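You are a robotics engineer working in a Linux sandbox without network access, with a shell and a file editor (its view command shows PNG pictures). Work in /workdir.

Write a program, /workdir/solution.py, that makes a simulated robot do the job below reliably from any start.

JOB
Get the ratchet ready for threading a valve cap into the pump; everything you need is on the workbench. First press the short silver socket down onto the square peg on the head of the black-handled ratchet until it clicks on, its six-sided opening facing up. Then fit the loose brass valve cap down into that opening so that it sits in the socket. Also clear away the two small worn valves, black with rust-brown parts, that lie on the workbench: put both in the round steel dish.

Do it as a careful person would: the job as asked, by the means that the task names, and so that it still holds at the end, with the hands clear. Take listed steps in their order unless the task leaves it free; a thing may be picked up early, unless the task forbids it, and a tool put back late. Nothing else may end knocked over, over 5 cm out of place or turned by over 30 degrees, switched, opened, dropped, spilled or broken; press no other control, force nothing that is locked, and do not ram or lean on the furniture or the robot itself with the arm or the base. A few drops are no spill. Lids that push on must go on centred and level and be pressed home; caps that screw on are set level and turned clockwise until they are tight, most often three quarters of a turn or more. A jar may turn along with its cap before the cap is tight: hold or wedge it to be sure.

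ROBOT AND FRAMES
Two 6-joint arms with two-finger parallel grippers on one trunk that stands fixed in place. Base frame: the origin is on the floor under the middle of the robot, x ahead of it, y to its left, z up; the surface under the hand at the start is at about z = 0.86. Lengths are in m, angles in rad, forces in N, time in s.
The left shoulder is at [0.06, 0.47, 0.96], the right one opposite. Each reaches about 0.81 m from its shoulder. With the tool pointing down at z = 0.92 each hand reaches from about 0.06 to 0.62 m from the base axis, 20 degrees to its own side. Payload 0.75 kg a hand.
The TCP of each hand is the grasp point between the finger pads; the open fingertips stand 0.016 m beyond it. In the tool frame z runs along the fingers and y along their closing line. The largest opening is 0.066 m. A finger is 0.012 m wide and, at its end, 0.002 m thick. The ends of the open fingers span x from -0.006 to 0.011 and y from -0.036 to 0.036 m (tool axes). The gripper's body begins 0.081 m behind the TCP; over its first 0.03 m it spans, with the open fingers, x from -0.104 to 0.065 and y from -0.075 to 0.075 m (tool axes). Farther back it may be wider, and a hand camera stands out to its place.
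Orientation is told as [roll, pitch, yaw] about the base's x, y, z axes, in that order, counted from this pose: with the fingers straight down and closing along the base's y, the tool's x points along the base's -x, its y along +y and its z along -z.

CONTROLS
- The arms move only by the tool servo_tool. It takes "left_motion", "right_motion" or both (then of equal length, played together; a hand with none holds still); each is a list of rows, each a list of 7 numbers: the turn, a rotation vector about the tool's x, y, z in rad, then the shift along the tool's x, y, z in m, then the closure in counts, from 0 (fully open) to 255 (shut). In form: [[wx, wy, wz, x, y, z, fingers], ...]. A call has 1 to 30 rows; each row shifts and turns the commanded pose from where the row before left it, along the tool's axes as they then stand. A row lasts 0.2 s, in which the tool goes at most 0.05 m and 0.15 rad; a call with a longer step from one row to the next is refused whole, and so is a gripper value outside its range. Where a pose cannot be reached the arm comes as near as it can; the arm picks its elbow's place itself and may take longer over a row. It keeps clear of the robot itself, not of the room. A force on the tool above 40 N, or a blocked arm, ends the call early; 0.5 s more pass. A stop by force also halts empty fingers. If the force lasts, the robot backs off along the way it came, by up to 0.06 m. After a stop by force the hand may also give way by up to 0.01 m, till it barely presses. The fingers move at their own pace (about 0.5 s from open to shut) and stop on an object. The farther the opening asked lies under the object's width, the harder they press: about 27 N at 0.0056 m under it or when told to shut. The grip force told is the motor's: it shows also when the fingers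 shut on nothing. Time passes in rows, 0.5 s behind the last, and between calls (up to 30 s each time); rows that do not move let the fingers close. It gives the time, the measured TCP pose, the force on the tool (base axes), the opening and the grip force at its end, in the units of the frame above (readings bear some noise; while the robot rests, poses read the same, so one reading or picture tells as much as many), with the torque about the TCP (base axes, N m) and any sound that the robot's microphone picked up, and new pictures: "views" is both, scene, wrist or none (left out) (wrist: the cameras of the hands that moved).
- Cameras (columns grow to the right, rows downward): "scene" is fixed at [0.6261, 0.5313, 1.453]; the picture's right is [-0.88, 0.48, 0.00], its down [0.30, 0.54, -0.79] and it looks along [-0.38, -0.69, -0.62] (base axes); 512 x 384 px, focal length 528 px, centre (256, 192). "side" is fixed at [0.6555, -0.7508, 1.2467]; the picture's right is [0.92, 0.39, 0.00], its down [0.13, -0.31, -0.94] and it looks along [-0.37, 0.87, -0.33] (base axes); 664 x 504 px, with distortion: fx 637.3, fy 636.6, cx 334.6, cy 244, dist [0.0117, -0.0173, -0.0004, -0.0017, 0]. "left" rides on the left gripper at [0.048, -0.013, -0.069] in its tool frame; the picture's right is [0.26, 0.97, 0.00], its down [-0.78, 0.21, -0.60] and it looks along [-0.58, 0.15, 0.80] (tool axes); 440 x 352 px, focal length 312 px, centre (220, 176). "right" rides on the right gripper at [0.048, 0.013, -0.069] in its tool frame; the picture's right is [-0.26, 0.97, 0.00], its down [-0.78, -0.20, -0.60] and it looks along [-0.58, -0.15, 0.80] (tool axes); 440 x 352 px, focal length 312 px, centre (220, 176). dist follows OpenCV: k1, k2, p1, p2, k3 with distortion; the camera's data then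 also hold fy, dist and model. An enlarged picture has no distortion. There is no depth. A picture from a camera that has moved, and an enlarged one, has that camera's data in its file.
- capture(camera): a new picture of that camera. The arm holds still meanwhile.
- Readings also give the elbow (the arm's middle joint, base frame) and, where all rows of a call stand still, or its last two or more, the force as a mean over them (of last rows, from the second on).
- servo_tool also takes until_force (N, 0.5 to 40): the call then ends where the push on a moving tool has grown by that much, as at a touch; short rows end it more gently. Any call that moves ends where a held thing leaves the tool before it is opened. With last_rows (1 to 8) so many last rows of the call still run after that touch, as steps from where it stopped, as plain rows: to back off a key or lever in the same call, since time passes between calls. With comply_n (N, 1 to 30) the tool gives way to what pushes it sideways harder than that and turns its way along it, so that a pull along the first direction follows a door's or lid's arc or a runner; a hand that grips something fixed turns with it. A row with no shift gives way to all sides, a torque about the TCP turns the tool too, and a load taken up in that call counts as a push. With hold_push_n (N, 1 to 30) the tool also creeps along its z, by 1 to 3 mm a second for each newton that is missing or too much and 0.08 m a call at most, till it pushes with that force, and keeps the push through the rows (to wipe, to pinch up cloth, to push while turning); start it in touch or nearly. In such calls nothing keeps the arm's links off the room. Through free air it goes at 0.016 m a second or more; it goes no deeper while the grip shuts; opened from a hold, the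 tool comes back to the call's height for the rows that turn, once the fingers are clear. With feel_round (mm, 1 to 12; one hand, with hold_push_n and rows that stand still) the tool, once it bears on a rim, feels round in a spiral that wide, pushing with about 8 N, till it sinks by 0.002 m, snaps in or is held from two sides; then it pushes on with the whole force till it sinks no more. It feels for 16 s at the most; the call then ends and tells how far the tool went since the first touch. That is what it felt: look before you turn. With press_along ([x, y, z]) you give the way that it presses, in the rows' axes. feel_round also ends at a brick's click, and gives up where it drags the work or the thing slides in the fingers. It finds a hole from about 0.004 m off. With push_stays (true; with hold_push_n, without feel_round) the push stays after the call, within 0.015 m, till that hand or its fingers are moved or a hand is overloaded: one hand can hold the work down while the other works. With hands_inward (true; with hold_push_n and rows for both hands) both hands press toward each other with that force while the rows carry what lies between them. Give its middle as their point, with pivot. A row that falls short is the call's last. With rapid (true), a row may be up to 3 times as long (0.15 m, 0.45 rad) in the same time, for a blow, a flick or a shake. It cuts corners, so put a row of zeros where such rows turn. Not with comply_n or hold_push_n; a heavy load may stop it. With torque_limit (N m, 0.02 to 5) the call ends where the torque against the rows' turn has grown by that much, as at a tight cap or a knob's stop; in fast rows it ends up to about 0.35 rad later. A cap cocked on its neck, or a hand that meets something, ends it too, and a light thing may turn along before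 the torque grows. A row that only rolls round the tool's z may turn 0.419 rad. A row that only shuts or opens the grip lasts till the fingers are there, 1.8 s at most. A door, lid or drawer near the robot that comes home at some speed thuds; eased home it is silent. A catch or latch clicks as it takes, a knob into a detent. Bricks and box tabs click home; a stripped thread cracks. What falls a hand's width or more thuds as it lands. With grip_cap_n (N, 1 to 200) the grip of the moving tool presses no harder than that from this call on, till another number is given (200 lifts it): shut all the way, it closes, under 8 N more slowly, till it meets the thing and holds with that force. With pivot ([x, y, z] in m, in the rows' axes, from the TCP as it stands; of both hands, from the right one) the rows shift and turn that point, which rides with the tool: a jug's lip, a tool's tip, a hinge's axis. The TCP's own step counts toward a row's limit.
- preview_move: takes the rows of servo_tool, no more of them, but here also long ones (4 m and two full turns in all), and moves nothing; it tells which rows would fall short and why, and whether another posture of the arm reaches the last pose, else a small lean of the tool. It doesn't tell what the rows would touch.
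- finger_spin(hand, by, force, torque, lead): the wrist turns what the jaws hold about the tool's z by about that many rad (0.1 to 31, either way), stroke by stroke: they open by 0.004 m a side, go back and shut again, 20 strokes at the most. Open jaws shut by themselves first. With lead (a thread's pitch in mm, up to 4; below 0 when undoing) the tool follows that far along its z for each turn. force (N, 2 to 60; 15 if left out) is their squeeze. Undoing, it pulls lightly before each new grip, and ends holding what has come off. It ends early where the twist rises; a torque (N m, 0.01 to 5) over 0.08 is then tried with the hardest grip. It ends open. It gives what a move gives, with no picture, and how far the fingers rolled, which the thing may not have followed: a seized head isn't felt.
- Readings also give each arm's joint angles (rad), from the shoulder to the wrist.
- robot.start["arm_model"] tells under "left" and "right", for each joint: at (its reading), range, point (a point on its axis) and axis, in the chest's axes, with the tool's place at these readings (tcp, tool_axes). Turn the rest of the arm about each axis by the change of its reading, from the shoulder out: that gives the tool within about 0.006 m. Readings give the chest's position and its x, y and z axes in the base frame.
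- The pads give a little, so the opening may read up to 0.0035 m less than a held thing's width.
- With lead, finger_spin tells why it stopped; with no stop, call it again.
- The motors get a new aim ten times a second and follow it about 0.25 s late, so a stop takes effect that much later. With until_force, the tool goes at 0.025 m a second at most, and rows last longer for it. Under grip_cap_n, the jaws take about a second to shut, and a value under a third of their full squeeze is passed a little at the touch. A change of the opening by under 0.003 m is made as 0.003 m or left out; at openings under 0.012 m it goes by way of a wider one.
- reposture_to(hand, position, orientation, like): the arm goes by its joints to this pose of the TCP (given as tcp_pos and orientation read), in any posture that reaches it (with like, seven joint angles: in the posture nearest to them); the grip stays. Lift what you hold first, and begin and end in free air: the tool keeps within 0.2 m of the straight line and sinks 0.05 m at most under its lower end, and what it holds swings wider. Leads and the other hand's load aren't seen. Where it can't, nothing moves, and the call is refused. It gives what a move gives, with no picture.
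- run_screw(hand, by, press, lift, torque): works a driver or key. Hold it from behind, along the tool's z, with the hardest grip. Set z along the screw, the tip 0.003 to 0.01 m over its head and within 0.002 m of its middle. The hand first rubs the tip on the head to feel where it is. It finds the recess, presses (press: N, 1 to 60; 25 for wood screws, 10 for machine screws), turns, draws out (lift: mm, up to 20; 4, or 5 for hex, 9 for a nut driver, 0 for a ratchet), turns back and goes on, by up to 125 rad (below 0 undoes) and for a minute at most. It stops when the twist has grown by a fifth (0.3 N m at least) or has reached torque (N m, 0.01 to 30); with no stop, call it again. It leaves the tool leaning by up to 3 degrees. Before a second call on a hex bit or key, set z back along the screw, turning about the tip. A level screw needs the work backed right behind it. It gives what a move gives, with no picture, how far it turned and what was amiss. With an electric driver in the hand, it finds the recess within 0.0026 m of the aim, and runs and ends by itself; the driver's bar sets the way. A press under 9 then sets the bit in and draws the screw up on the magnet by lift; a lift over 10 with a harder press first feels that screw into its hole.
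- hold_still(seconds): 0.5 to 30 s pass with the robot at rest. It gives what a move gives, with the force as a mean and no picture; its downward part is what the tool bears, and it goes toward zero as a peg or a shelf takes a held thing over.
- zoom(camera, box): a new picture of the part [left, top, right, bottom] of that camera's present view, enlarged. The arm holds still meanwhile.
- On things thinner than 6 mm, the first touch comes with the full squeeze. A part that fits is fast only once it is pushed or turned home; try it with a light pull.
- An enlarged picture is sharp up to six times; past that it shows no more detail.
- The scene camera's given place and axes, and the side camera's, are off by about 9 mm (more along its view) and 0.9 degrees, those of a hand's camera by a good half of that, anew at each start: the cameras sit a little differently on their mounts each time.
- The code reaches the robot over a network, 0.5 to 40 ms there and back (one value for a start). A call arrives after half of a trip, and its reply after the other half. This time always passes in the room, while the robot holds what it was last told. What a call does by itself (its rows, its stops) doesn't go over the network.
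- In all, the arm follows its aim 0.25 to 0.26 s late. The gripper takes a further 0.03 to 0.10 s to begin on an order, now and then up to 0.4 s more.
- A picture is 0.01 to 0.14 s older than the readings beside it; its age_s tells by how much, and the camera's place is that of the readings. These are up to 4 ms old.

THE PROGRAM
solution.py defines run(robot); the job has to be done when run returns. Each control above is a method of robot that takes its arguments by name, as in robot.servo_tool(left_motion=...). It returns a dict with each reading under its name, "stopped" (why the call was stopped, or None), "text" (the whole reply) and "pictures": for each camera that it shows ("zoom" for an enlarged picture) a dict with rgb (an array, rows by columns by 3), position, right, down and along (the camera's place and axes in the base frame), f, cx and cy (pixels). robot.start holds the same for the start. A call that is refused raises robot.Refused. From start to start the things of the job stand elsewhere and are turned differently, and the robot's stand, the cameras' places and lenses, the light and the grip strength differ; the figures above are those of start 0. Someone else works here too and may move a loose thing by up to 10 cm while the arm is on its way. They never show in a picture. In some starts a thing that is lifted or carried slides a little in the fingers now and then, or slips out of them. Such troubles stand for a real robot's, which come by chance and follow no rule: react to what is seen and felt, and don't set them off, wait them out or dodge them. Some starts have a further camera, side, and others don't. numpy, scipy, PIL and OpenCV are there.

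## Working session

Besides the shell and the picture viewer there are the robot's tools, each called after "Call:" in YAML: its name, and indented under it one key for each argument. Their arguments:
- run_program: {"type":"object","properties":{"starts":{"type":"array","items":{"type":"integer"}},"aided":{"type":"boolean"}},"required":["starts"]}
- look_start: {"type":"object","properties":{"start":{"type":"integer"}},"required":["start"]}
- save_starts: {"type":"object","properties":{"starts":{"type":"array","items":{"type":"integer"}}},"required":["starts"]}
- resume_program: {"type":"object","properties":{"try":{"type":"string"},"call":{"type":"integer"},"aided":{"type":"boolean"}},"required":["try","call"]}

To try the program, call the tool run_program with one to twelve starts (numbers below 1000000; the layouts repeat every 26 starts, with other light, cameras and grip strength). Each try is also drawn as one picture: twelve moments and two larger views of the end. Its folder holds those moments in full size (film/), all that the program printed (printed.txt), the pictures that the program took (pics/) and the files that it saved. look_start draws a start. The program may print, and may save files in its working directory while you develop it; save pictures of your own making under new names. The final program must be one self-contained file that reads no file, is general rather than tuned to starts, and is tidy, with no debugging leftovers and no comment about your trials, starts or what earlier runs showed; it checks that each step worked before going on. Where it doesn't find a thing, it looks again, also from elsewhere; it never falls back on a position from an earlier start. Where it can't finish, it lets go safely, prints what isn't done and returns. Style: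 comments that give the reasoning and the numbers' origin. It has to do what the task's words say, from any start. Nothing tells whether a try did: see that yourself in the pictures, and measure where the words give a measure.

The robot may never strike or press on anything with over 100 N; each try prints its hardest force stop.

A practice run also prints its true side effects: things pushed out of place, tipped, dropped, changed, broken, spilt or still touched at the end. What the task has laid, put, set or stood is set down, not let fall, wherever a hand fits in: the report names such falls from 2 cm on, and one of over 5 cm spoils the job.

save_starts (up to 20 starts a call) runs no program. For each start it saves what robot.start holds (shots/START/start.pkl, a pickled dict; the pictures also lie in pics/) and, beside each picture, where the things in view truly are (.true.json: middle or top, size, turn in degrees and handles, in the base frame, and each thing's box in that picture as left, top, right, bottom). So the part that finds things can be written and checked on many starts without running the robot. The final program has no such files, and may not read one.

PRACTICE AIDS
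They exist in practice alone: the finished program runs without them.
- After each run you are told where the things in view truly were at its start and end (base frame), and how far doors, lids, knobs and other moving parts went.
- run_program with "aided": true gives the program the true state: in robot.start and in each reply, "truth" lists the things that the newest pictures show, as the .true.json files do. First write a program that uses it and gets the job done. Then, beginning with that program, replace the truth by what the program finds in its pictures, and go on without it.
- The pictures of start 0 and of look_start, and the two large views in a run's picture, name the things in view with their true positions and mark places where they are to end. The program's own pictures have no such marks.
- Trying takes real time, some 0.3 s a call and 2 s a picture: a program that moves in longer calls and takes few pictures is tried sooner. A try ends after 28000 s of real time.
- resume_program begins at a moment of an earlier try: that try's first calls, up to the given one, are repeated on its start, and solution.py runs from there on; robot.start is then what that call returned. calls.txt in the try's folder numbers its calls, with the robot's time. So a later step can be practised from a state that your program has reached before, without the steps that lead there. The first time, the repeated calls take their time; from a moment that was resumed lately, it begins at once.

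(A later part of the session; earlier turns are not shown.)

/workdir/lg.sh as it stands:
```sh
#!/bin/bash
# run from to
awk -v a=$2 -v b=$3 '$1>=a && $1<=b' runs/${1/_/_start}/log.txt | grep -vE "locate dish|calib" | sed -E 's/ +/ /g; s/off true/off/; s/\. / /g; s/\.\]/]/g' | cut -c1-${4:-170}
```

```bash
cd /workdir && ./lg.sh 072_180 50 700 | cut -c1-200 | grep -v '^ *$' | head -120; wc -l p?_*.py
```

```text
 55 #13 locate socket(424,182,-2 t2 y-0 s0.61) d [ 2.5 5.6 -3.2] | off [-3 -1 -2] tilt 0
 55 #14 locate socket(424,182,-2 t2 y-0 s0.64) d [ 0 -0 -0] | off [-3 -1 -2] tilt 0
 55 votes [-7.2 -6.6 -7.4 7.3 35.1 11.6]
 55 fetch socket(424,182,-2 t2 y-0 s0.64) direct [left yaw -60 lean 15 cost 0.2] best [left yaw -60 lean 15 cost 0.2]
 64 #15 locate socket(430,178,3 t2 y0 s0.66) d [ 5.2 -3.6 5.2] | off [ 2 -4 4] tilt 0
 64 #16 locate socket(430,178,3 t2 y0 s0.66) d [ 0.1 -0.2 -0.1] | off [ 2 -4 3] tilt 0
 67 PL [ 0.1 -0 -0 ] [ 3 1 -3 -9 4 5]
 68 #17 locate socket(430,179,3 t2 y1 s0.63) d [ 0.7 1.1 -0.2] | off [ 2 -3 3] tilt 0
 69 opening 0.0274
 72 #18 load socket(428,179,11 t2 y1 s0.61) d [-0.6 -0.5 0 ] | off [ 2 -3 3] tilt 0
 72 thread 0 [left yaw -59 lean 10 cost 0.0]
 72 vantage [24.9 45.1 25 ] 0.53
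 72 move [88.5, 94.5, 94.5]
 76 SETBACK stopped in row 11 (left hand): the held thing left the tool; the commanded pose is now the measured one
 103 survey ratchet(307,-12,0 t0 y90 s1.00) dish(398,-213,-10 t3 y3 s0.86) washer(527,-132,102 t86 y2 s0.91) valve(362,13,0 t0 y0 s1.00) valve(461,15,0 t0 y0 s1.00) valve
 103 inspect [307 -12.3 875 ] [right yaw 60 lean 17 cost 0.0]
 108 #25 locate peg(308,-12,0 t4 y1 s0.69) d [1 0.7 0 ] | off [-1 -4 -0] tilt None
 108 #26 locate peg(307,-12,1 t5 y-1 s0.70) d [-1.2 -0.7 1.2] | off [-1 -6 1] tilt None
 108 inspect [334.4 9 860 ] [right yaw 90 lean 17 cost 0.4]
 112 notice valve(371,27,0 t0 y0 s1.00) cap(426,89,0 t0 y0 s0.48) cap(439,113,0 t0 y0 s0.50)
 112 SETBACK no loose socket is to be seen
 140 survey ratchet(307,-12,0 t0 y90 s1.00) dish(407,-221,11 t3 y-1 s0.84) washer(527,-132,102 t86 y2 s0.91) valve(461,15,0 t0 y0 s1.00) valve(463,16,0 t0 y0 s1.00) valve
 140 inspect [306.8 -12.3 875 ] [right yaw 60 lean 17 cost 0.0]
 146 #34 locate peg(308,-12,-0 t4 y-2 s0.69) d [ 1.1 0.2 -0.3] | off [-1 -5 -0] tilt None
 146 #35 locate peg(306,-14,2 t5 y2 s0.69) d [-1.8 -1.8 2.3] | off [-2 -7 2] tilt None
 146 inspect [333.2 13.2 860 ] [left yaw -90 lean 17 cost 0.4]
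 154 notice valve(369,21,0 t0 y0 s1.00) cap(412,91,0 t0 y0 s0.36) cap(428,76,0 t0 y0 s0.36) valve(472,23,0 t0 y0 s0.50) socket(343,16,0 t0 y0 s1.00)
 154 #37 identify socket(352,33,19 t88 y-138 s0.59) d [ 9.3 17.7 18.6] | off [-1 -8 5] tilt 90
 154 #38 locate socket(351,33,18 t86 y-30 s0.64) d [-0.5 0.1 -0.7] | off [-1 -8 5] tilt 90
 154 votes [ 0 -1.6 -7.4 -3.2 1.4 0 ]
 154 fetch socket(351,33,18 t86 y-30 s0.64) direct None best [left yaw -112 lean 15 cost 39.6]
 168 #39 locate socket(350,35,17 t86 y-29 s0.58) d [-1.6 1.8 -0.8] | off [-2 -7 4] tilt 90
 168 #40 locate socket(350,35,17 t87 y-29 s0.65) d [-0.1 -0.1 -0.2] | off [-2 -7 4] tilt 90
 171 PL [ 2 -0 11.6] [ 6 13 16 -7 -22 7]
 173 PL [ 1.9 0.2 11.8] [ 8 31 12 -7 -14 9]
 173 SETBACK something is in the hand's way
 200 survey ratchet(306,-14,0 t0 y90 s1.00) dish(403,-196,-1 t4 y0 s0.87) washer(527,-132,102 t86 y2 s0.91) valve(361,13,0 t0 y0 s1.00) valve(464,15,0 t0 y0 s1.00) valve(
 200 inspect [306.1 -13.9 875 ] [right yaw 60 lean 17 cost 0.0]
 206 #47 locate peg(308,-12,0 t4 y-0 s0.70) d [1.6 1.5 0.2] | off [-1 -5 0] tilt None
 206 #48 locate peg(307,-13,1 t5 y-0 s0.70) d [-1 -0.7 1 ] | off [-1 -6 1] tilt None
 206 inspect [335.7 9.1 860 ] [left yaw -150 lean -6 cost 6.5]
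 215 notice valve(364,24,0 t0 y0 s0.81) socket(339,20,0 t0 y0 s0.64)
 215 #50 identify socket(345,35,14 t87 y-118 s0.45) d [ 5.8 15.4 13.9] | off [-9 -6 1] tilt 90
 215 #51 locate socket(345,34,12 t86 y-33 s0.50) d [-0.1 -0.9 -2.3] | off [-8 -7 -1] tilt 90
 215 votes [ 0 -5.4 -6.2 -2.7 0 0 ]
 215 fetch socket(345,34,12 t86 y-33 s0.50) direct None best [right yaw 64 lean 5 cost 49.9]
 232 #52 locate socket(351,39,13 t88 y-30 s0.51) d [6.8 4.7 1.8] | off [-2 -2 -0] tilt 90
 232 #53 locate socket(352,39,14 t90 y-28 s0.60) d [ 0.4 -0 0.5] | off [-1 -2 -0] tilt 90
 235 PL [ 2.1 -0.4 16.9] [ 3 23 13 2 -21 12]
 236 PL [ 2.2 -0.1 16.5] [ 6 40 16 1 -22 18]
 236 SETBACK something is in the hand's way
 267 survey ratchet(307,-13,0 t0 y90 s1.00) dish(398,-202,-9 t4 y0 s0.87) washer(527,-132,102 t86 y2 s0.91) valve(460,16,0 t0 y0 s1.00) valve(460,17,0 t0 y0 s1.00) valve(
 267 inspect [306.8 -13.1 875 ] [right yaw 60 lean 17 cost 0.0]
 273 #60 locate peg(308,-12,0 t4 y0 s0.66) d [1.1 0.8 0.4] | off [-1 -5 0] tilt None
 273 #61 locate peg(307,-13,1 t5 y2 s0.68) d [-1.1 -0.6 0.9] | off [-1 -6 1] tilt None
 273 inspect [332.3 12.1 860 ] [right yaw 30 lean 17 cost 0.4]
 277 notice cap(419,71,0 t0 y0 s0.50) valve(438,-3,0 t0 y0 s0.50) socket(340,8,0 t0 y0 s0.85)
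 277 #63 identify socket(346,27,15 t91 y-25 s0.45) d [ 5.7 18.9 15.2] | off [ -7 -14 1] tilt 90
 277 #64 locate socket(355,29,6 t90 y-28 s0.58) d [ 9.1 2.5 -8.9] | off [ 2 -12 -8] tilt 90
 277 votes [ 0 0 -5.9 1.8 5.6 0 ]
 277 fetch socket(355,29,6 t90 y-28 s0.58) direct None best [left yaw 62 lean -28 cost 46.1]
 291 #65 locate socket(353,41,14 t89 y-23 s0.62) d [-2.4 12.1 8.1] | off [ 1 -0 0] tilt 90
 291 #66 locate socket(353,41,14 t88 y-25 s0.65) d [ 0.6 -0.3 0 ] | off [ 1 -1 1] tilt 90
 294 #67 locate socket(354,42,18 t89 y-25 s0.66) d [0.3 0.4 3.5] | off [ 2 -0 4] tilt 90
 294 #68 locate socket(354,42,18 t88 y-26 s0.65) d [-0.1 -0.1 -0.3] | off [ 2 -0 4] tilt 90
 297 PL [2 0.8 9.5] [ 6 14 8 -3 -17 9]
 298 PL [2.5 0.8 9.4] [ 11 26 7 -6 -16 11]
 298 SETBACK something is in the hand's way
 328 survey ratchet(307,-13,0 t0 y90 s1.00) dish(401,-209,-7 t3 y-1 s0.87) washer(527,-132,102 t86 y2 s0.91) valve(361,16,0 t0 y0 s1.00) valve(462,16,0 t0 y0 s1.00) valve
 328 inspect [306.8 -12.8 875 ] [right yaw 60 lean 17 cost 0.0]
 335 #75 locate peg(309,-10,-3 t3 y-1 s0.71) d [ 2.6 2.3 -2.6] | off [ 1 -2 -3] tilt None
 335 #76 locate peg(306,-14,2 t5 y2 s0.69) d [-3 -3.5 4.4] | off [-2 -6 2] tilt None
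 335 inspect [335.9 11.7 860 ] [right yaw -240 lean 17 cost 1.4]
 340 notice valve(368,34,0 t0 y0 s1.00)
 340 inspect [407.9 79.8 860 ] [left yaw -45 lean 17 cost 0.0]
 348 notice cap(414,92,0 t0 y0 s0.83) cap(431,78,0 t0 y0 s0.88) cap(465,31,0 t0 y0 s0.27)
 348 SETBACK no loose socket is to be seen
 373 survey ratchet(306,-14,0 t0 y90 s1.00) dish(399,-210,-9 t3 y-0 s0.87) washer(527,-132,102 t86 y2 s0.91) valve(360,13,0 t0 y0 s1.00) valve(461,15,0 t0 y0 s1.00) socke
 373 inspect [306.3 -14 875 ] [right yaw 60 lean 17 cost 0.0]
 378 #85 locate peg(308,-12,-0 t4 y-1 s0.69) d [ 2 1.5 -0.2] | off [-0 -4 -0] tilt None
 378 #86 locate peg(307,-13,1 t5 y1 s0.69) d [-1.1 -0.9 1.3] | off [-1 -6 1] tilt None
 378 inspect [334.8 9.2 860 ] [left yaw -90 lean -6 cost 1.5]
 386 notice valve(362,23,0 t0 y0 s0.42) cap(420,88,0 t0 y0 s0.35) socket(339,19,0 t0 y0 s1.00)
 386 #88 identify socket(347,34,16 t90 y-176 s0.45) d [ 7.8 14.9 15.7] | off [-4 -8 2] tilt 90
 386 #89 locate socket(347,33,12 t89 y-22 s0.57) d [-0 -1.5 -3.8] | off [-4 -9 -2] tilt 90
 386 votes [ 0 -3.5 -5.7 1.7 0 0 ]
 386 fetch socket(347,33,12 t89 y-22 s0.57) direct None best [left yaw 69 lean 5 cost 52.8]
 401 #90 locate socket(350,43,14 t88 y-27 s0.61) d [2.5 9.8 1.8] | off [-2 1 0] tilt 90
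 401 #91 locate socket(350,43,14 t88 y-27 s0.65) d [ 0.2 0 -0 ] | off [-2 1 0] tilt 90
 404 #92 locate socket(350,42,14 t88 y-27 s0.62) d [-0.1 -0.5 0.4] | off [-2 0 1] tilt 90
 404 #93 locate socket(350,42,14 t88 y-27 s0.63) d [-0 -0 0.1] | off [-2 0 1] tilt 90
 407 PL [ 1.3 -1.9 14.3] [-1 22 8 2 -7 4]
 408 PL [ 1.4 -2 14.1] [ -0 28 29 2 -27 9]
 408 SETBACK something is in the hand's way
 438 survey ratchet(307,-13,0 t0 y90 s1.00) dish(398,-213,-9 t3 y1 s0.80) washer(529,-134,102 t86 y4 s0.92) valve(461,17,0 t0 y0 s1.00) valve(461,16,0 t0 y0 s1.00) valve(
 438 inspect [307.2 -13.4 875 ] [right yaw 60 lean 17 cost 0.0]
 444 #100 locate peg(308,-13,0 t4 y1 s0.68) d [1.1 0.6 0.1] | off [-0 -5 0] tilt None
 444 #101 locate peg(307,-14,1 t5 y2 s0.69) d [-1.1 -0.8 1.2] | off [-1 -6 1] tilt None
 444 inspect [332.7 13.3 860 ] [right yaw 15 lean 17 cost 0.8]
 448 notice cap(415,70,0 t0 y0 s0.49) valve(434,1,0 t0 y0 s0.50)
 448 inspect [262.8 178 860 ] [left yaw -60 lean 17 cost 0.0]
 455 notice cap(413,92,0 t0 y0 s0.47)
 455 inspect [406.7 79.5 860 ] [left yaw -135 lean -6 cost 3.8]
 460 notice valve(365,22,0 t0 y0 s0.50) cap(407,85,0 t0 y0 s0.80) socket(347,18,0 t0 y0 s0.28)
 460 inspect [347.5 18.3 860 ] [right yaw -240 lean 17 cost 1.4]
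 470 notice valve(367,36,0 t0 y0 s1.00)
 470 SETBACK no loose socket is to be seen
 499 survey ratchet(307,-14,0 t0 y90 s1.00) dish(401,-208,-6 t3 y-2 s0.87) washer(529,-134,102 t86 y4 s0.92) valve(361,15,0 t0 y0 s1.00) valve(464,15,0 t0 y0 s1.00) valve
 499 inspect [307.2 -13.5 875 ] [right yaw 60 lean 17 cost 0.0]
 505 #112 locate peg(309,-12,-1 t3 y2 s0.65) d [ 1.9 1.5 -1.1] | off [ 0 -4 -1] tilt None
 505 #113 locate peg(307,-13,1 t4 y0 s0.70) d [-1.8 -0.8 1.7] | off [-1 -5 1] tilt None
 505 inspect [336 10.6 860 ] [left yaw -90 lean -6 cost 1.4]
 512 notice valve(362,23,0 t0 y0 s0.43) cap(420,90,0 t0 y0 s0.30) socket(339,20,0 t0 y0 s1.00)
 512 #115 identify socket(347,29,8 t75 y-116 s0.52) d [7.9 9.7 8.1] | off [ -6 -12 -2] tilt 90
 512 #116 locate socket(347,34,14 t86 y170 s0.61) d [0.3 4.2 6.4] | off [-5 -8 2] tilt 90
 512 votes [ 0 0 -4.8 -3.9 3.1 0 ]
 512 fetch socket(347,34,14 t86 y170 s0.61) direct None best [left yaw -23 lean 5 cost 56.5]
 534 #117 locate socket(352,38,16 t91 y-3 s0.77) d [4.3 4.8 1 ] | off [ 0 -4 1] tilt 90
 534 #118 locate socket(352,38,15 t92 y151 s0.72) d [ 0.3 0.1 -0.6] | off [ 0 -4 0] tilt 90
 538 PL [ 0.3 -1.6 3.5] [-0 3 6 -2 -2 -2]
    68 p0_head.py
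   250 p1_arm.py
   245 p2_plan.py
   230 p3_fit.py
   455 p4_see.py
   188 p5_bench.py
   450 p6_job.py
  1886 total
```

```bash
cd /workdir && cat p6_job.py
```

```text
# ---------------------------------------------------------------- handling parts

class Handler(Bench):
    """Takes parts up and sets them down."""

    SPOTS = np.array([[x, y, BENCH] for x in np.arange(0.31, 0.48, 0.02) for y in np.arange(-0.32, 0.33, 0.02)])

    def grasps(self, part):
        """The ways to take a part, the best first; a lying one is taken across or else from end to end.

        A cap is taken by its flats, and a socket over those of its opening: over the corners it turns and slides.
        """
        steps = 4 if part.lying else 6
        yaws = YAWS if part.keyed is None else part.keyed + np.arange(steps) * 2 * np.pi / steps
        choices = product(self.hands, yaws, LEANS[LEANS > -0.2] if part.upright else LEANS)
        ways = (self.taking(hand, part, hand_axes(yaw, lean)) for hand, yaw, lean in choices)
        return sorted(filter(None, ways), key=lambda way: way.cost)

    def taking(self, hand, part, axes):
        """The way to take a part with these tool axes, or None; it should be in sight as the hand comes down."""
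        tcp, breadth, others = part.hold(axes) - axes @ HOLD, part.breadth(axes), self.things(part)
        way, start = way_at(hand, tcp, axes, breadth + APPROACH, others), tcp + run_in(axes)
        if not way or hand.posture(start, axes) is None:
            return None
        blind = 30 * self.hidden(part.foot, start, axes) + 4 * self.hidden(part.foot, tcp, axes)
        endwise = 10 * (breadth != KINDS[part.kind].width)
        return replace(way, cost=way.cost + crowding(start, axes, breadth + APPROACH, others) + blind + endwise)

    def standing_up(self, part):
        """The cost of taking a part, if it lies, with a lean so steep that the opposite lean will stand it up."""
        if part.kind == "valve" or not part.lying:
            return 0.0
        steep = hand_axes(bearing(part.axis), LEANS[0]), hand_axes(bearing(part.axis) + np.pi, LEANS[-1])
        way = cheapest(self.taking(hand, part, axes) for hand, axes in product(self.hands, steep))
        return way.cost if way else 30.0

    def fetch(self, find, goals, but=(), leans=(-1, 1)):
        """Take up the part that find gives, in a way that can bring it to one of its goals; return the hand.

        If there is no good way, because the part has fallen over or is too far off, it is first set down anew.
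        """
        for detours in range(4):
            part = find()
            ways, direct, tried = self.grasps(part), None, set()
            for way in ways:
                # The goals come in several yaws, so that of the ways with one hand and lean only the best counts.
                lean = round(lean_of(way.axes), 2)
                beaten = direct and way.cost > direct.cost
                if leans[0] < lean < leans[1] and (way.hand, lean) not in tried and not beaten:
                    tried.add((way.hand, lean))
                    end = delivery(way.hand, part.seen_from(way.tcp, way.axes), goals(part), self.things(part, *but))
                    direct = cheapest([direct, end and replace(way, cost=way.cost + end.cost)])
            best = cheapest([direct, *(self.detour(part, ways, hand, detours) for hand in self.hands)])
            log('fetch', brief(part), 'direct', way_text(direct), 'best', way_text(best))  #D
            if not best:
                raise Setback(f"the {part.kind} is out of reach")
            try:
                self.grasp(best, part)
            except Setback:     # it may be chance; but if it happens again, another way gets its turn
                best.hand.mishaps.append((best.tcp, best.axes, 5))
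                raise
            if best is direct:
                return best.hand
            self.set_aside(best.hand, detours)
        raise Setback("a part cannot be brought into a good place")

    def detour(self, part, ways, hand, earlier):
        """The best of the ways for this hand to take a part that is then to be set aside, with the cost of both.

        With each earlier detour another one costs more, above all one that would leave the part lying once again.
        """
        def cost(way):
            ends = (part.turned(hand_axes(0, lean) @ way.axes.T) for lean in LEANS)
            return way.cost + (1 + earlier) * min(map(unrest, ends))

        way = min((way for way in ways if way.hand is hand), key=cost, default=None)
        end = way and self.refuge(hand, part.seen_from(way.tcp, way.axes), part.foot, self.things(part), earlier)
        return end and replace(way, cost=way.cost + end.cost + 6 + 10 * earlier)

    def grasp(self, way, part):
        """Come down along the fingers, looking and correcting on the way; shut; lift; see how the part is held."""
        hand, tcp, axes, kind = way.hand, way.tcp, way.axes, part.kind
        back, breadth = run_in(axes), part.breadth(axes)

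        def aim(radius):
            nonlocal part, tcp, axes
            seen = confirmed(hand.sight(part, radius))
            if None not in (part.keyed, seen.keyed):
                axes = turn((seen.keyed - part.keyed) * UP) @ axes
            before, part, tcp = tcp, seen, seen.hold(axes) - axes @ HOLD
            return np.linalg.norm(tcp - before)

        self.park(but=hand)
        hand.fingers(breadth + APPROACH)
        self.move(hand, tcp + back, axes)
        error = aim(0.025)
        if error > 0.03:        # more than two looks differ by, and enough to use up the room planned for the hand
            raise Setback(f"the {kind} has been moved")
        if error > 0.01:
            hand.follow([(tcp + back, axes)])
            aim(0.01)
        hand.follow([(tcp + share * back, axes) for share in (1, 0.7, 0.4, 0.1)])
        hand.place(tcp, axes, 0.0015, 2)
        if not self.hidden(part.foot, tcp, axes) and aim(0.006) > 0.0015:
            hand.place(tcp, axes, 0.0015, 2)
        hand.fingers(0)
        log('  opening', hand.opening)  #D
        if not -0.006 < hand.opening - breadth < 0.005:       # ribs and corners make a few millimetres
            hand.fingers(breadth + APPROACH)
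            raise Setback(f"the fingers did not close on the {kind}")
        hand.load = part
        if kind == "socket":
            self.socket = None
        if kind == "cap":
            self.cap = None
        hand.shift(0.012 * UP, 0.004)
        hand.measure_load()

    def set_down(self, way):
        """From above the goal, lower what the hand holds until it rests, and let go."""
        hand = way.hand
        hand.shift(way.tcp + HEIGHT_DOUBT * UP - hand.tcp, 0.012)
        hand.lower(way.tcp, way.axes, HEIGHT_DOUBT)
        log('  set down', mm(hand.tcp - way.tcp))  #D
        if hand.tcp[2] > way.tcp[2] + 0.02:     # from here it would be a fall
            hand.bump(f"something is in the way of setting the {hand.held.kind} down")
        hand.release()

    def refuge(self, hand, held, start, others, earlier):
        """The best way to put a held part on a free spot: upright if the wrist allows, and in reach of its goal."""
        gaps = np.min([thing.extent(self.SPOTS)[0] for thing in others], axis=0)
        free = [not self.in_dish(Thing("spot", spot)) for spot in self.SPOTS] & (gaps > 0.03)
        ranges = {other: np.hypot(*(self.SPOTS - other.shoulder)[:, :2].T) for other in self.hands}
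        costs = ((0.06 - gaps).clip(0) / 0.015) ** 2 + (np.hypot(*(self.SPOTS - start)[:, :2].T) / 0.3) ** 2
        target = (self.dish if held.kind == "valve" else self.ratchet).foot
        finishers = [other for other in self.hands if span(other.shoulder, target) < 0.6] or self.hands
        goals = []
        for lean in LEANS:
            part = held.turned(hand_axes(0, lean))
            # Standing a part up takes a steep lean, for which it has to be well within the arm's reach.
            takers, reach = (finishers, 0.54) if part.upright or part.kind == "valve" else ([hand], 0.42)
            excess = np.min([ranges[taker] for taker in takers], axis=0) - reach
            total = (1 + earlier) * unrest(part) + costs + (excess.clip(0) / 0.03) ** 2
            spots = np.flatnonzero(free & (ranges[hand] < 0.57 + hand.WRIST_TO_TCP * abs(np.sin(lean))))
            goals += [(total[spot], part.turned(turn(yaw * UP)).resting(self.SPOTS[spot]))
                      for spot in spots[np.argsort(total[spots])[:40:2]] for yaw in YAWS[::2]]
        return delivery(hand, held, goals, others, self.standing_up)

    def set_aside(self, hand, earlier=0):
        way = self.refuge(hand, hand.held, hand.tcp, self.things(), earlier)
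        if not way:
            raise Setback("there is no room to set a part down")
        log('aside', way_text(way), brief(way.goal))  #D
        self.move(hand, way.tcp + 0.02 * UP, way.axes)
        hand.measure_load()
        goal = hand.load.resting(np.r_[way.goal.middle[:2], BENCH])
        self.set_down(Way(hand, *carrying(hand.held, goal), 0.0))
        self.leads.append(Thing(goal.kind, np.r_[goal.middle[:2], BENCH], score=1.1))

    def let_go(self):
        """After a setback, set down whatever a hand still holds."""
        for hand in self.hands:
            for tries_left in (2, 1, 0):
                try:
                    if hand.held:
                        hand.fingers(0)
                    if not hand.held or hand.opening < 0.004:
                        hand.held = None
                    elif hand.held.kind == "socket" and hand.clicked:       # it is fast on the ratchet
                        hand.release()
                    elif tries_left:
                        self.set_aside(hand)
                    else:
                        hand.lower(hand.tcp - (hand.load.hull()[:, 2].min() - BENCH) * UP, hand.axes, HEIGHT_DOUBT)
                        hand.release()
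                except Setback as setback:
                    print(f"While letting go: {setback}.")

    def line_up(self, hand, target, pose):
        """Bring what the hand holds to a few millimetres over the peg or the socket; return that as it is seen there.

        pose gives the TCP and axes for a height over the target. The load hides much of what is straight under it,
        so the target is measured from aside: first from afar, then from close by on either side. The error in the
        camera's turn misplaces it opposite ways in those two, so their mean is taken, and trimmed from above.
        """
        shape = HALF_HIDDEN[target.kind]
        top = KINDS["socket"].height if target.kind == "socket" else PEG_TOP - PEG_LENGTH / 2

        def vantage(offsets, radius):
            """Of these offsets (aside, back, up), a small one from which much of the target shows: score and pose."""
            outlook, choices = hand.outlook(), []
            for aside, back, height in offsets:
                tcp, axes = pose(target, height)
                across = heading(bearing(axes[:, 1]))
                tcp = tcp + aside * across + back * np.cross(UP, across)
                ring = target.at(top) + (0.013 + radius / 2) * heading(YAWS)
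                shown = outlook.shows(outlook.pixels((ring - tcp) @ axes)).mean()
                if hand.posture(tcp, axes) is not None:
                    choices.append((shown - 6 * np.linalg.norm([aside, back, height]), tcp, axes))
            return max(choices, key=lambda choice: choice[0], default=None)

        def hop(tcp, axes):     # the target's height is in doubt, and a knock from the side could tip the ratchet
            hand.travel(hand.route(tcp, axes, 0.015, 0.0), tcp[2] + HEIGHT_DOUBT)

        def sight(offsets, radius, go):
            choice = vantage(offsets, radius)
            if not choice:
                return None
            log('    vantage', mm(choice[1] - pose(target, 0)[0]), round(choice[0], 2))  #D
            go(*choice[1:])
            hand.measure_load()
            seen = hand.sight(target, radius, radius > 0.02, shape)
            NOW['sightings'].append(seen)  #D
            return seen if seen.score > SURE[seen.kind] else None

        NOW['sightings'] = []  #D
        backs, lost = np.arange(-0.04, 0.031, 0.005), Setback(f"the {target.kind} is not where it was")
        target = (sight(product([0.045, 0.06, 0.075], backs, [0.025]), 0.03, partial(self.move, hand))
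                  or sight(product([-0.045, -0.06, -0.075], backs, [0.025]), 0.03, partial(self.move, hand)))
        if not target:
            raise lost
        sides = [sight(product(side * np.arange(0.02, 0.046, 0.005), backs, [0.012]), 0.01, hop) for side in (1, -1)]
        left, right = (seen or target for seen in sides)
        halfway = turn(turn_vector(right.axes @ left.axes.T) / 2)
        target = replace(left, foot=(left.foot + right.foot) / 2).turned(halfway)
        NOW['sightings'].append(target)  #D
        hop(*pose(target, 0.012))
        hand.measure_load()
        if not hand.held.score:
            raise Setback(f"the {hand.held.kind} cannot be made out between the fingers")
        view = hand.close_up(target, 0.003)
        seen = search(view, shape, [target], 0.006, TRIM, view.axes[2])
        show('trim', view, seen, target, shape)  #D
        if seen.score > SURE[seen.kind]:
            target = seen
        elif not sides[-1]:
            raise lost
        hand.place(*pose(target, 0.005))
        return target


# ---------------------------------------------------------------- the job

class Job(Handler):
    ATTEMPTS = 10

    def __init__(self, robot):
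        super().__init__(robot)
        self.keys = []      # the flats to try as lying over a side of the socket's square hole, as angles from its x
        self.valves_taken = 0

    def persist(self, task):
        """Work at a task, with a fresh look round after each setback; tell whether it is done."""
        for attempt in range(self.ATTEMPTS):
            try:
                if attempt or not self.surveys:
                    self.survey()
                task()
                return True
            except Setback as setback:
                print(f"Looking again: {setback}.")
                log('SETBACK', setback)  #D
                self.let_go()
        return False

    def prepare_ratchet(self):
        for _ in range(6):
            stage = self.examine_ratchet()
            if stage == "bare" or not any(hand.clicked for hand in self.hands):
                self.mount_socket()
            elif stage != "cap in":
                self.seat_cap()
            else:
                return
        raise Setback("the ratchet is still not ready")

    def clear_valves(self):
        for _ in range(4):
            self.examine_dish()
            if min(len(self.stored), self.valves_taken) >= 2:       # a reflection in the dish must not pass for one
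                return
            self.store_valve()
        raise Setback("the valves are still not both in the dish")

    def find_socket(self):
        """The socket, with its key read if it stands: only two of its six flats line up with its square hole."""
        socket, view = (self.socket, None) if self.socket else self.find("socket")
        eyes, votes = ([view.eye], engraving_votes(view, socket)) if view else ([], np.zeros(6))
        while socket.upright and votes.max() < 8 and len(eyes) < 3:
            hand = self.inspect(socket.foot, eyes)
            socket = confirmed(hand.sight(socket, 0.03))
            eyes.append(hand.view.eye)
            votes += engraving_votes(hand.view, socket)
        log('  votes', votes.round(1))  #D
        ranking = (np.argsort(-np.maximum(votes[:3], votes[3:])) + 0.5) * np.pi / 3
        self.keys = ranking[[0, 0, 0] if votes.max() > 3 else [0, 1, 2, 0]]
        self.socket = self.socket and socket
        return socket

    def mount_socket(self):
        """Take the socket, from the bench or from where it sits loose on the peg, and press it on until it clicks."""
        self.peg = self.peg or Thing("peg", self.ratchet.foot)

        def goals(socket, rank=0):
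            yaws = np.arange(4) * np.pi / 2 - self.keys[rank] if socket.upright else []
            return [(0, Thing("socket", self.peg.at(PEG_TOP), self.peg.axes @ turn(yaw * UP))) for yaw in yaws]

        # The hand leans a further 20 degrees for the fitting, which the wrist allows only from a modest lean.
        hand = self.fetch(self.find_socket, goals, [self.ratchet], leans=(0.14, 0.42))
        for rank in range(len(self.keys)):
            way = delivery(hand, hand.held, goals(hand.load, rank), self.things(self.ratchet))
            if not way or not -0.05 < lean_of(way.axes) < 0.55:
                raise Setback("the socket has turned too far in the fingers")
            log('thread', rank, way_text(way))  #D
            hand.clicked = False
            if self.thread_socket(hand, self.keys[rank], way.goal.yaw):
                self.press_socket(hand)
                return
            hand.ease()
            hand.shift((self.peg.at(PEG_TOP + 0.01)[2] - hand.load.foot[2]) * UP, 0.003)
            hand.measure_load()
        raise Setback("the socket does not go onto the peg")

    def thread_socket(self, hand, key, yaw):
        """Work the socket's hole onto the peg; tell whether it has gone in.

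        The fit is too close to be aimed at. So the socket is tilted toward the robot and slid outward along the
        peg's diagonal, until the peg's near corner catches in the hole's, which centres it; then it is righted.
        """
        tilt, stroke = 0.35, 0.0055
        outward = nearest(self.peg.yaw + np.pi / 4, bearing(self.peg.foot - hand.shoulder), np.pi / 2)

        def pose(peg, height, along=-stroke, share=1.0):
            diagonal = nearest(np.pi / 4, outward - peg.yaw, np.pi / 2)
            tilted = turn(-share * tilt * heading(diagonal + np.pi / 2))
            keyed = turn(nearest(-key, yaw - peg.yaw, np.pi / 2) * UP)
            foot = peg.at(PEG_TOP) + height * UP + along * heading(peg.yaw + diagonal)
            return carrying(hand.held, Thing("socket", foot, peg.axes @ tilted @ keyed))

        self.peg = peg = self.line_up(hand, self.peg, pose)
        self.ratchet = replace(self.ratchet, foot=np.r_[peg.foot[:2], BENCH])
        trace('hover', hand, peg, PEG_TOP, outward)  #D
        # The socket touches 1 mm down. It should slide with hardly any push, or it would drag the ratchet along.
        if hand.lower(*pose(peg, -0.002), step=0.0018):
            peg = replace(peg, foot=peg.foot + (hand.load.foot[2] + 0.001 - peg.at(PEG_TOP)[2]) * UP)
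            log('     early touch')  #D
        trace('touch', hand, peg, PEG_TOP, outward)  #D
        for part in np.arange(-3, 5).reshape(2, 4) / 4:
            hand.follow([pose(peg, -0.002, along) for along in stroke * part])
        trace('slid', hand, peg, PEG_TOP, outward)  #D
        for part in np.arange(11, -1, -1).reshape(4, 3) / 12:
            hand.follow([pose(peg, -0.008 + 0.004 * share, stroke, share) for share in part])
        hand.measure_load()
        trace('righted', hand, peg, PEG_TOP, outward)  #D
        # The righting aims 8 mm down, at the catch. On top of the peg, the socket may seem up to 4 mm down.
        return hand.clicked or hand.load.foot[2] < peg.at(PEG_TOP - 0.0045)[2]

    def press_socket(self, hand):
        """Press the threaded socket until it clicks. The catch takes about 15 N, which reads as about 20.

        A sideways push, or a clockwise twist against the ratchet's pawl, makes the socket bind on the peg. Twisting it
        the free way under the push loosens it, and so does letting go: each further try begins with a new hold.
        """
        self.socket = replace(hand.load, foot=np.r_[hand.load.foot[:2], self.peg.at(SEAT)[2]])
        for again in range(4):
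            if again:
                hand.shift(self.socket.hold(hand.axes) + 0.002 * UP - hand.axes @ HOLD - hand.tcp, 0.005)
                hand.fingers(0)
                hand.load = self.socket
            lowest = hand.tcp[2] - 0.012    # by then the fingers are sliding down the socket
            with suppress(Setback):         # it is let go after a stop, too: carried off, it would drag the ratchet
                hand.press(22, lowest)
                for _ in range(3):
                    if not hand.clicked:
                        hand.twist(0.06)
                        hand.press(25, lowest)
            hand.release()
            if hand.clicked:
                return

    def seat_cap(self):
        """Take the cap, from the bench or from where it has caught on the socket, and lower it into the socket."""
        rim = KINDS["socket"].height

        def goals(cap):
            yaws = np.arange(6) * np.pi / 3 if cap.upright else []
            return [(0, Thing("cap", self.socket.at(rim), self.socket.axes @ turn(yaw * UP))) for yaw in yaws]

        def pose(socket, height):
            axes = socket.axes @ turn(nearest(0, way.goal.yaw - socket.yaw, np.pi / 3) * UP)
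            return carrying(hand.held, Thing("cap", socket.at(rim) + height * UP, axes))

        hand = self.fetch(lambda: self.cap or self.find("cap")[0], goals, [self.ratchet, self.socket])
        for _ in range(3):
            way = delivery(hand, hand.held, goals(hand.load), self.things(self.ratchet, self.socket))
            if not way or not -0.2 < lean_of(way.axes) < 0.85:
                raise Setback("the cap has turned too far in the fingers")
            log('seat', way_text(way))  #D
            self.socket = self.line_up(hand, self.socket, pose)
            trace('hover', hand, self.socket, rim, 0)  #D
            hand.lower(*pose(self.socket, -SOCKET_DEPTH), 0.002)
            trace('down', hand, self.socket, rim, 0)  #D
            # The cap's shoulder would catch on the rim at 7 mm; past 10 mm it is in.
            if hand.load.foot[2] < self.socket.at(rim - 0.01)[2]:
                self.cap = hand.load
                hand.release()
                return
            hand.ease()
            hand.shift(0.018 * UP, 0.004)
            hand.measure_load()
        raise Setback("the cap does not go into the socket")

    def store_valve(self):
        """Carry a valve over the dish, measure the dish anew with the hand that holds it, and set it down there."""
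        def goals(valve):
            # Spots 25 mm from the middle leave room for the fingers, both toward the wall and toward the other valve.
            spots = np.r_[self.dish.foot[:2], BENCH + DISH_FLOOR] + 0.025 * heading(np.arange(6) * np.pi / 3)
            spots = [spot for spot in spots if all(span(spot, other.foot) > 0.02 for other in self.stored)]
            return [(sum((0.02 / span(spot, other.foot)) ** 2 * 10 for other in self.stored),
                     valve.turned(turn(yaw * UP)).resting(spot)) for spot in spots for yaw in YAWS[::2]]

        def hover():
            way = delivery(hand, hand.held, goals(hand.load), self.things())
            if not way:
                raise Setback("the dish is out of reach")
            log('store', way_text(way), brief(way.goal))  #D
            self.move(hand, way.tcp + (DISH_HEIGHT - DISH_FLOOR) * UP, way.axes)    # the valve is level with the rim
            return way

        hand = self.fetch(lambda: self.find("valve")[0], goals)
        self.valves_taken += 1
        hover()
        error = (confirmed(locate(hand.look(), self.dish, 0.025, shape=DISH_CLOSE)).foot - self.dish.foot) * [1, 1, 0]
        self.dish, *self.stored = (thing.moved(np.eye(3), error) for thing in (self.dish, *self.stored))
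        self.set_down(hover())


def run(robot):
    job = Job(robot)
    ready = job.persist(job.prepare_ratchet)
    cleared = job.persist(job.clear_valves)
    ready = ready and job.persist(job.prepare_ratchet)      # the hands have worked close by: see that all still holds
    job.persist(job.park)
    if not ready:
        print("Not done: " + ("the cap is not in the socket." if any(hand.clicked for hand in job.hands)
                              else "the socket is not on the ratchet, and so the cap is not in it."))
    if not cleared:
        print(f"Not done: only {len(job.stored)} of the two valves seen in the dish.")
    if ready and cleared:
        print("Done: the socket has clicked on, the cap sits in it, and both valves are in the dish.")
```

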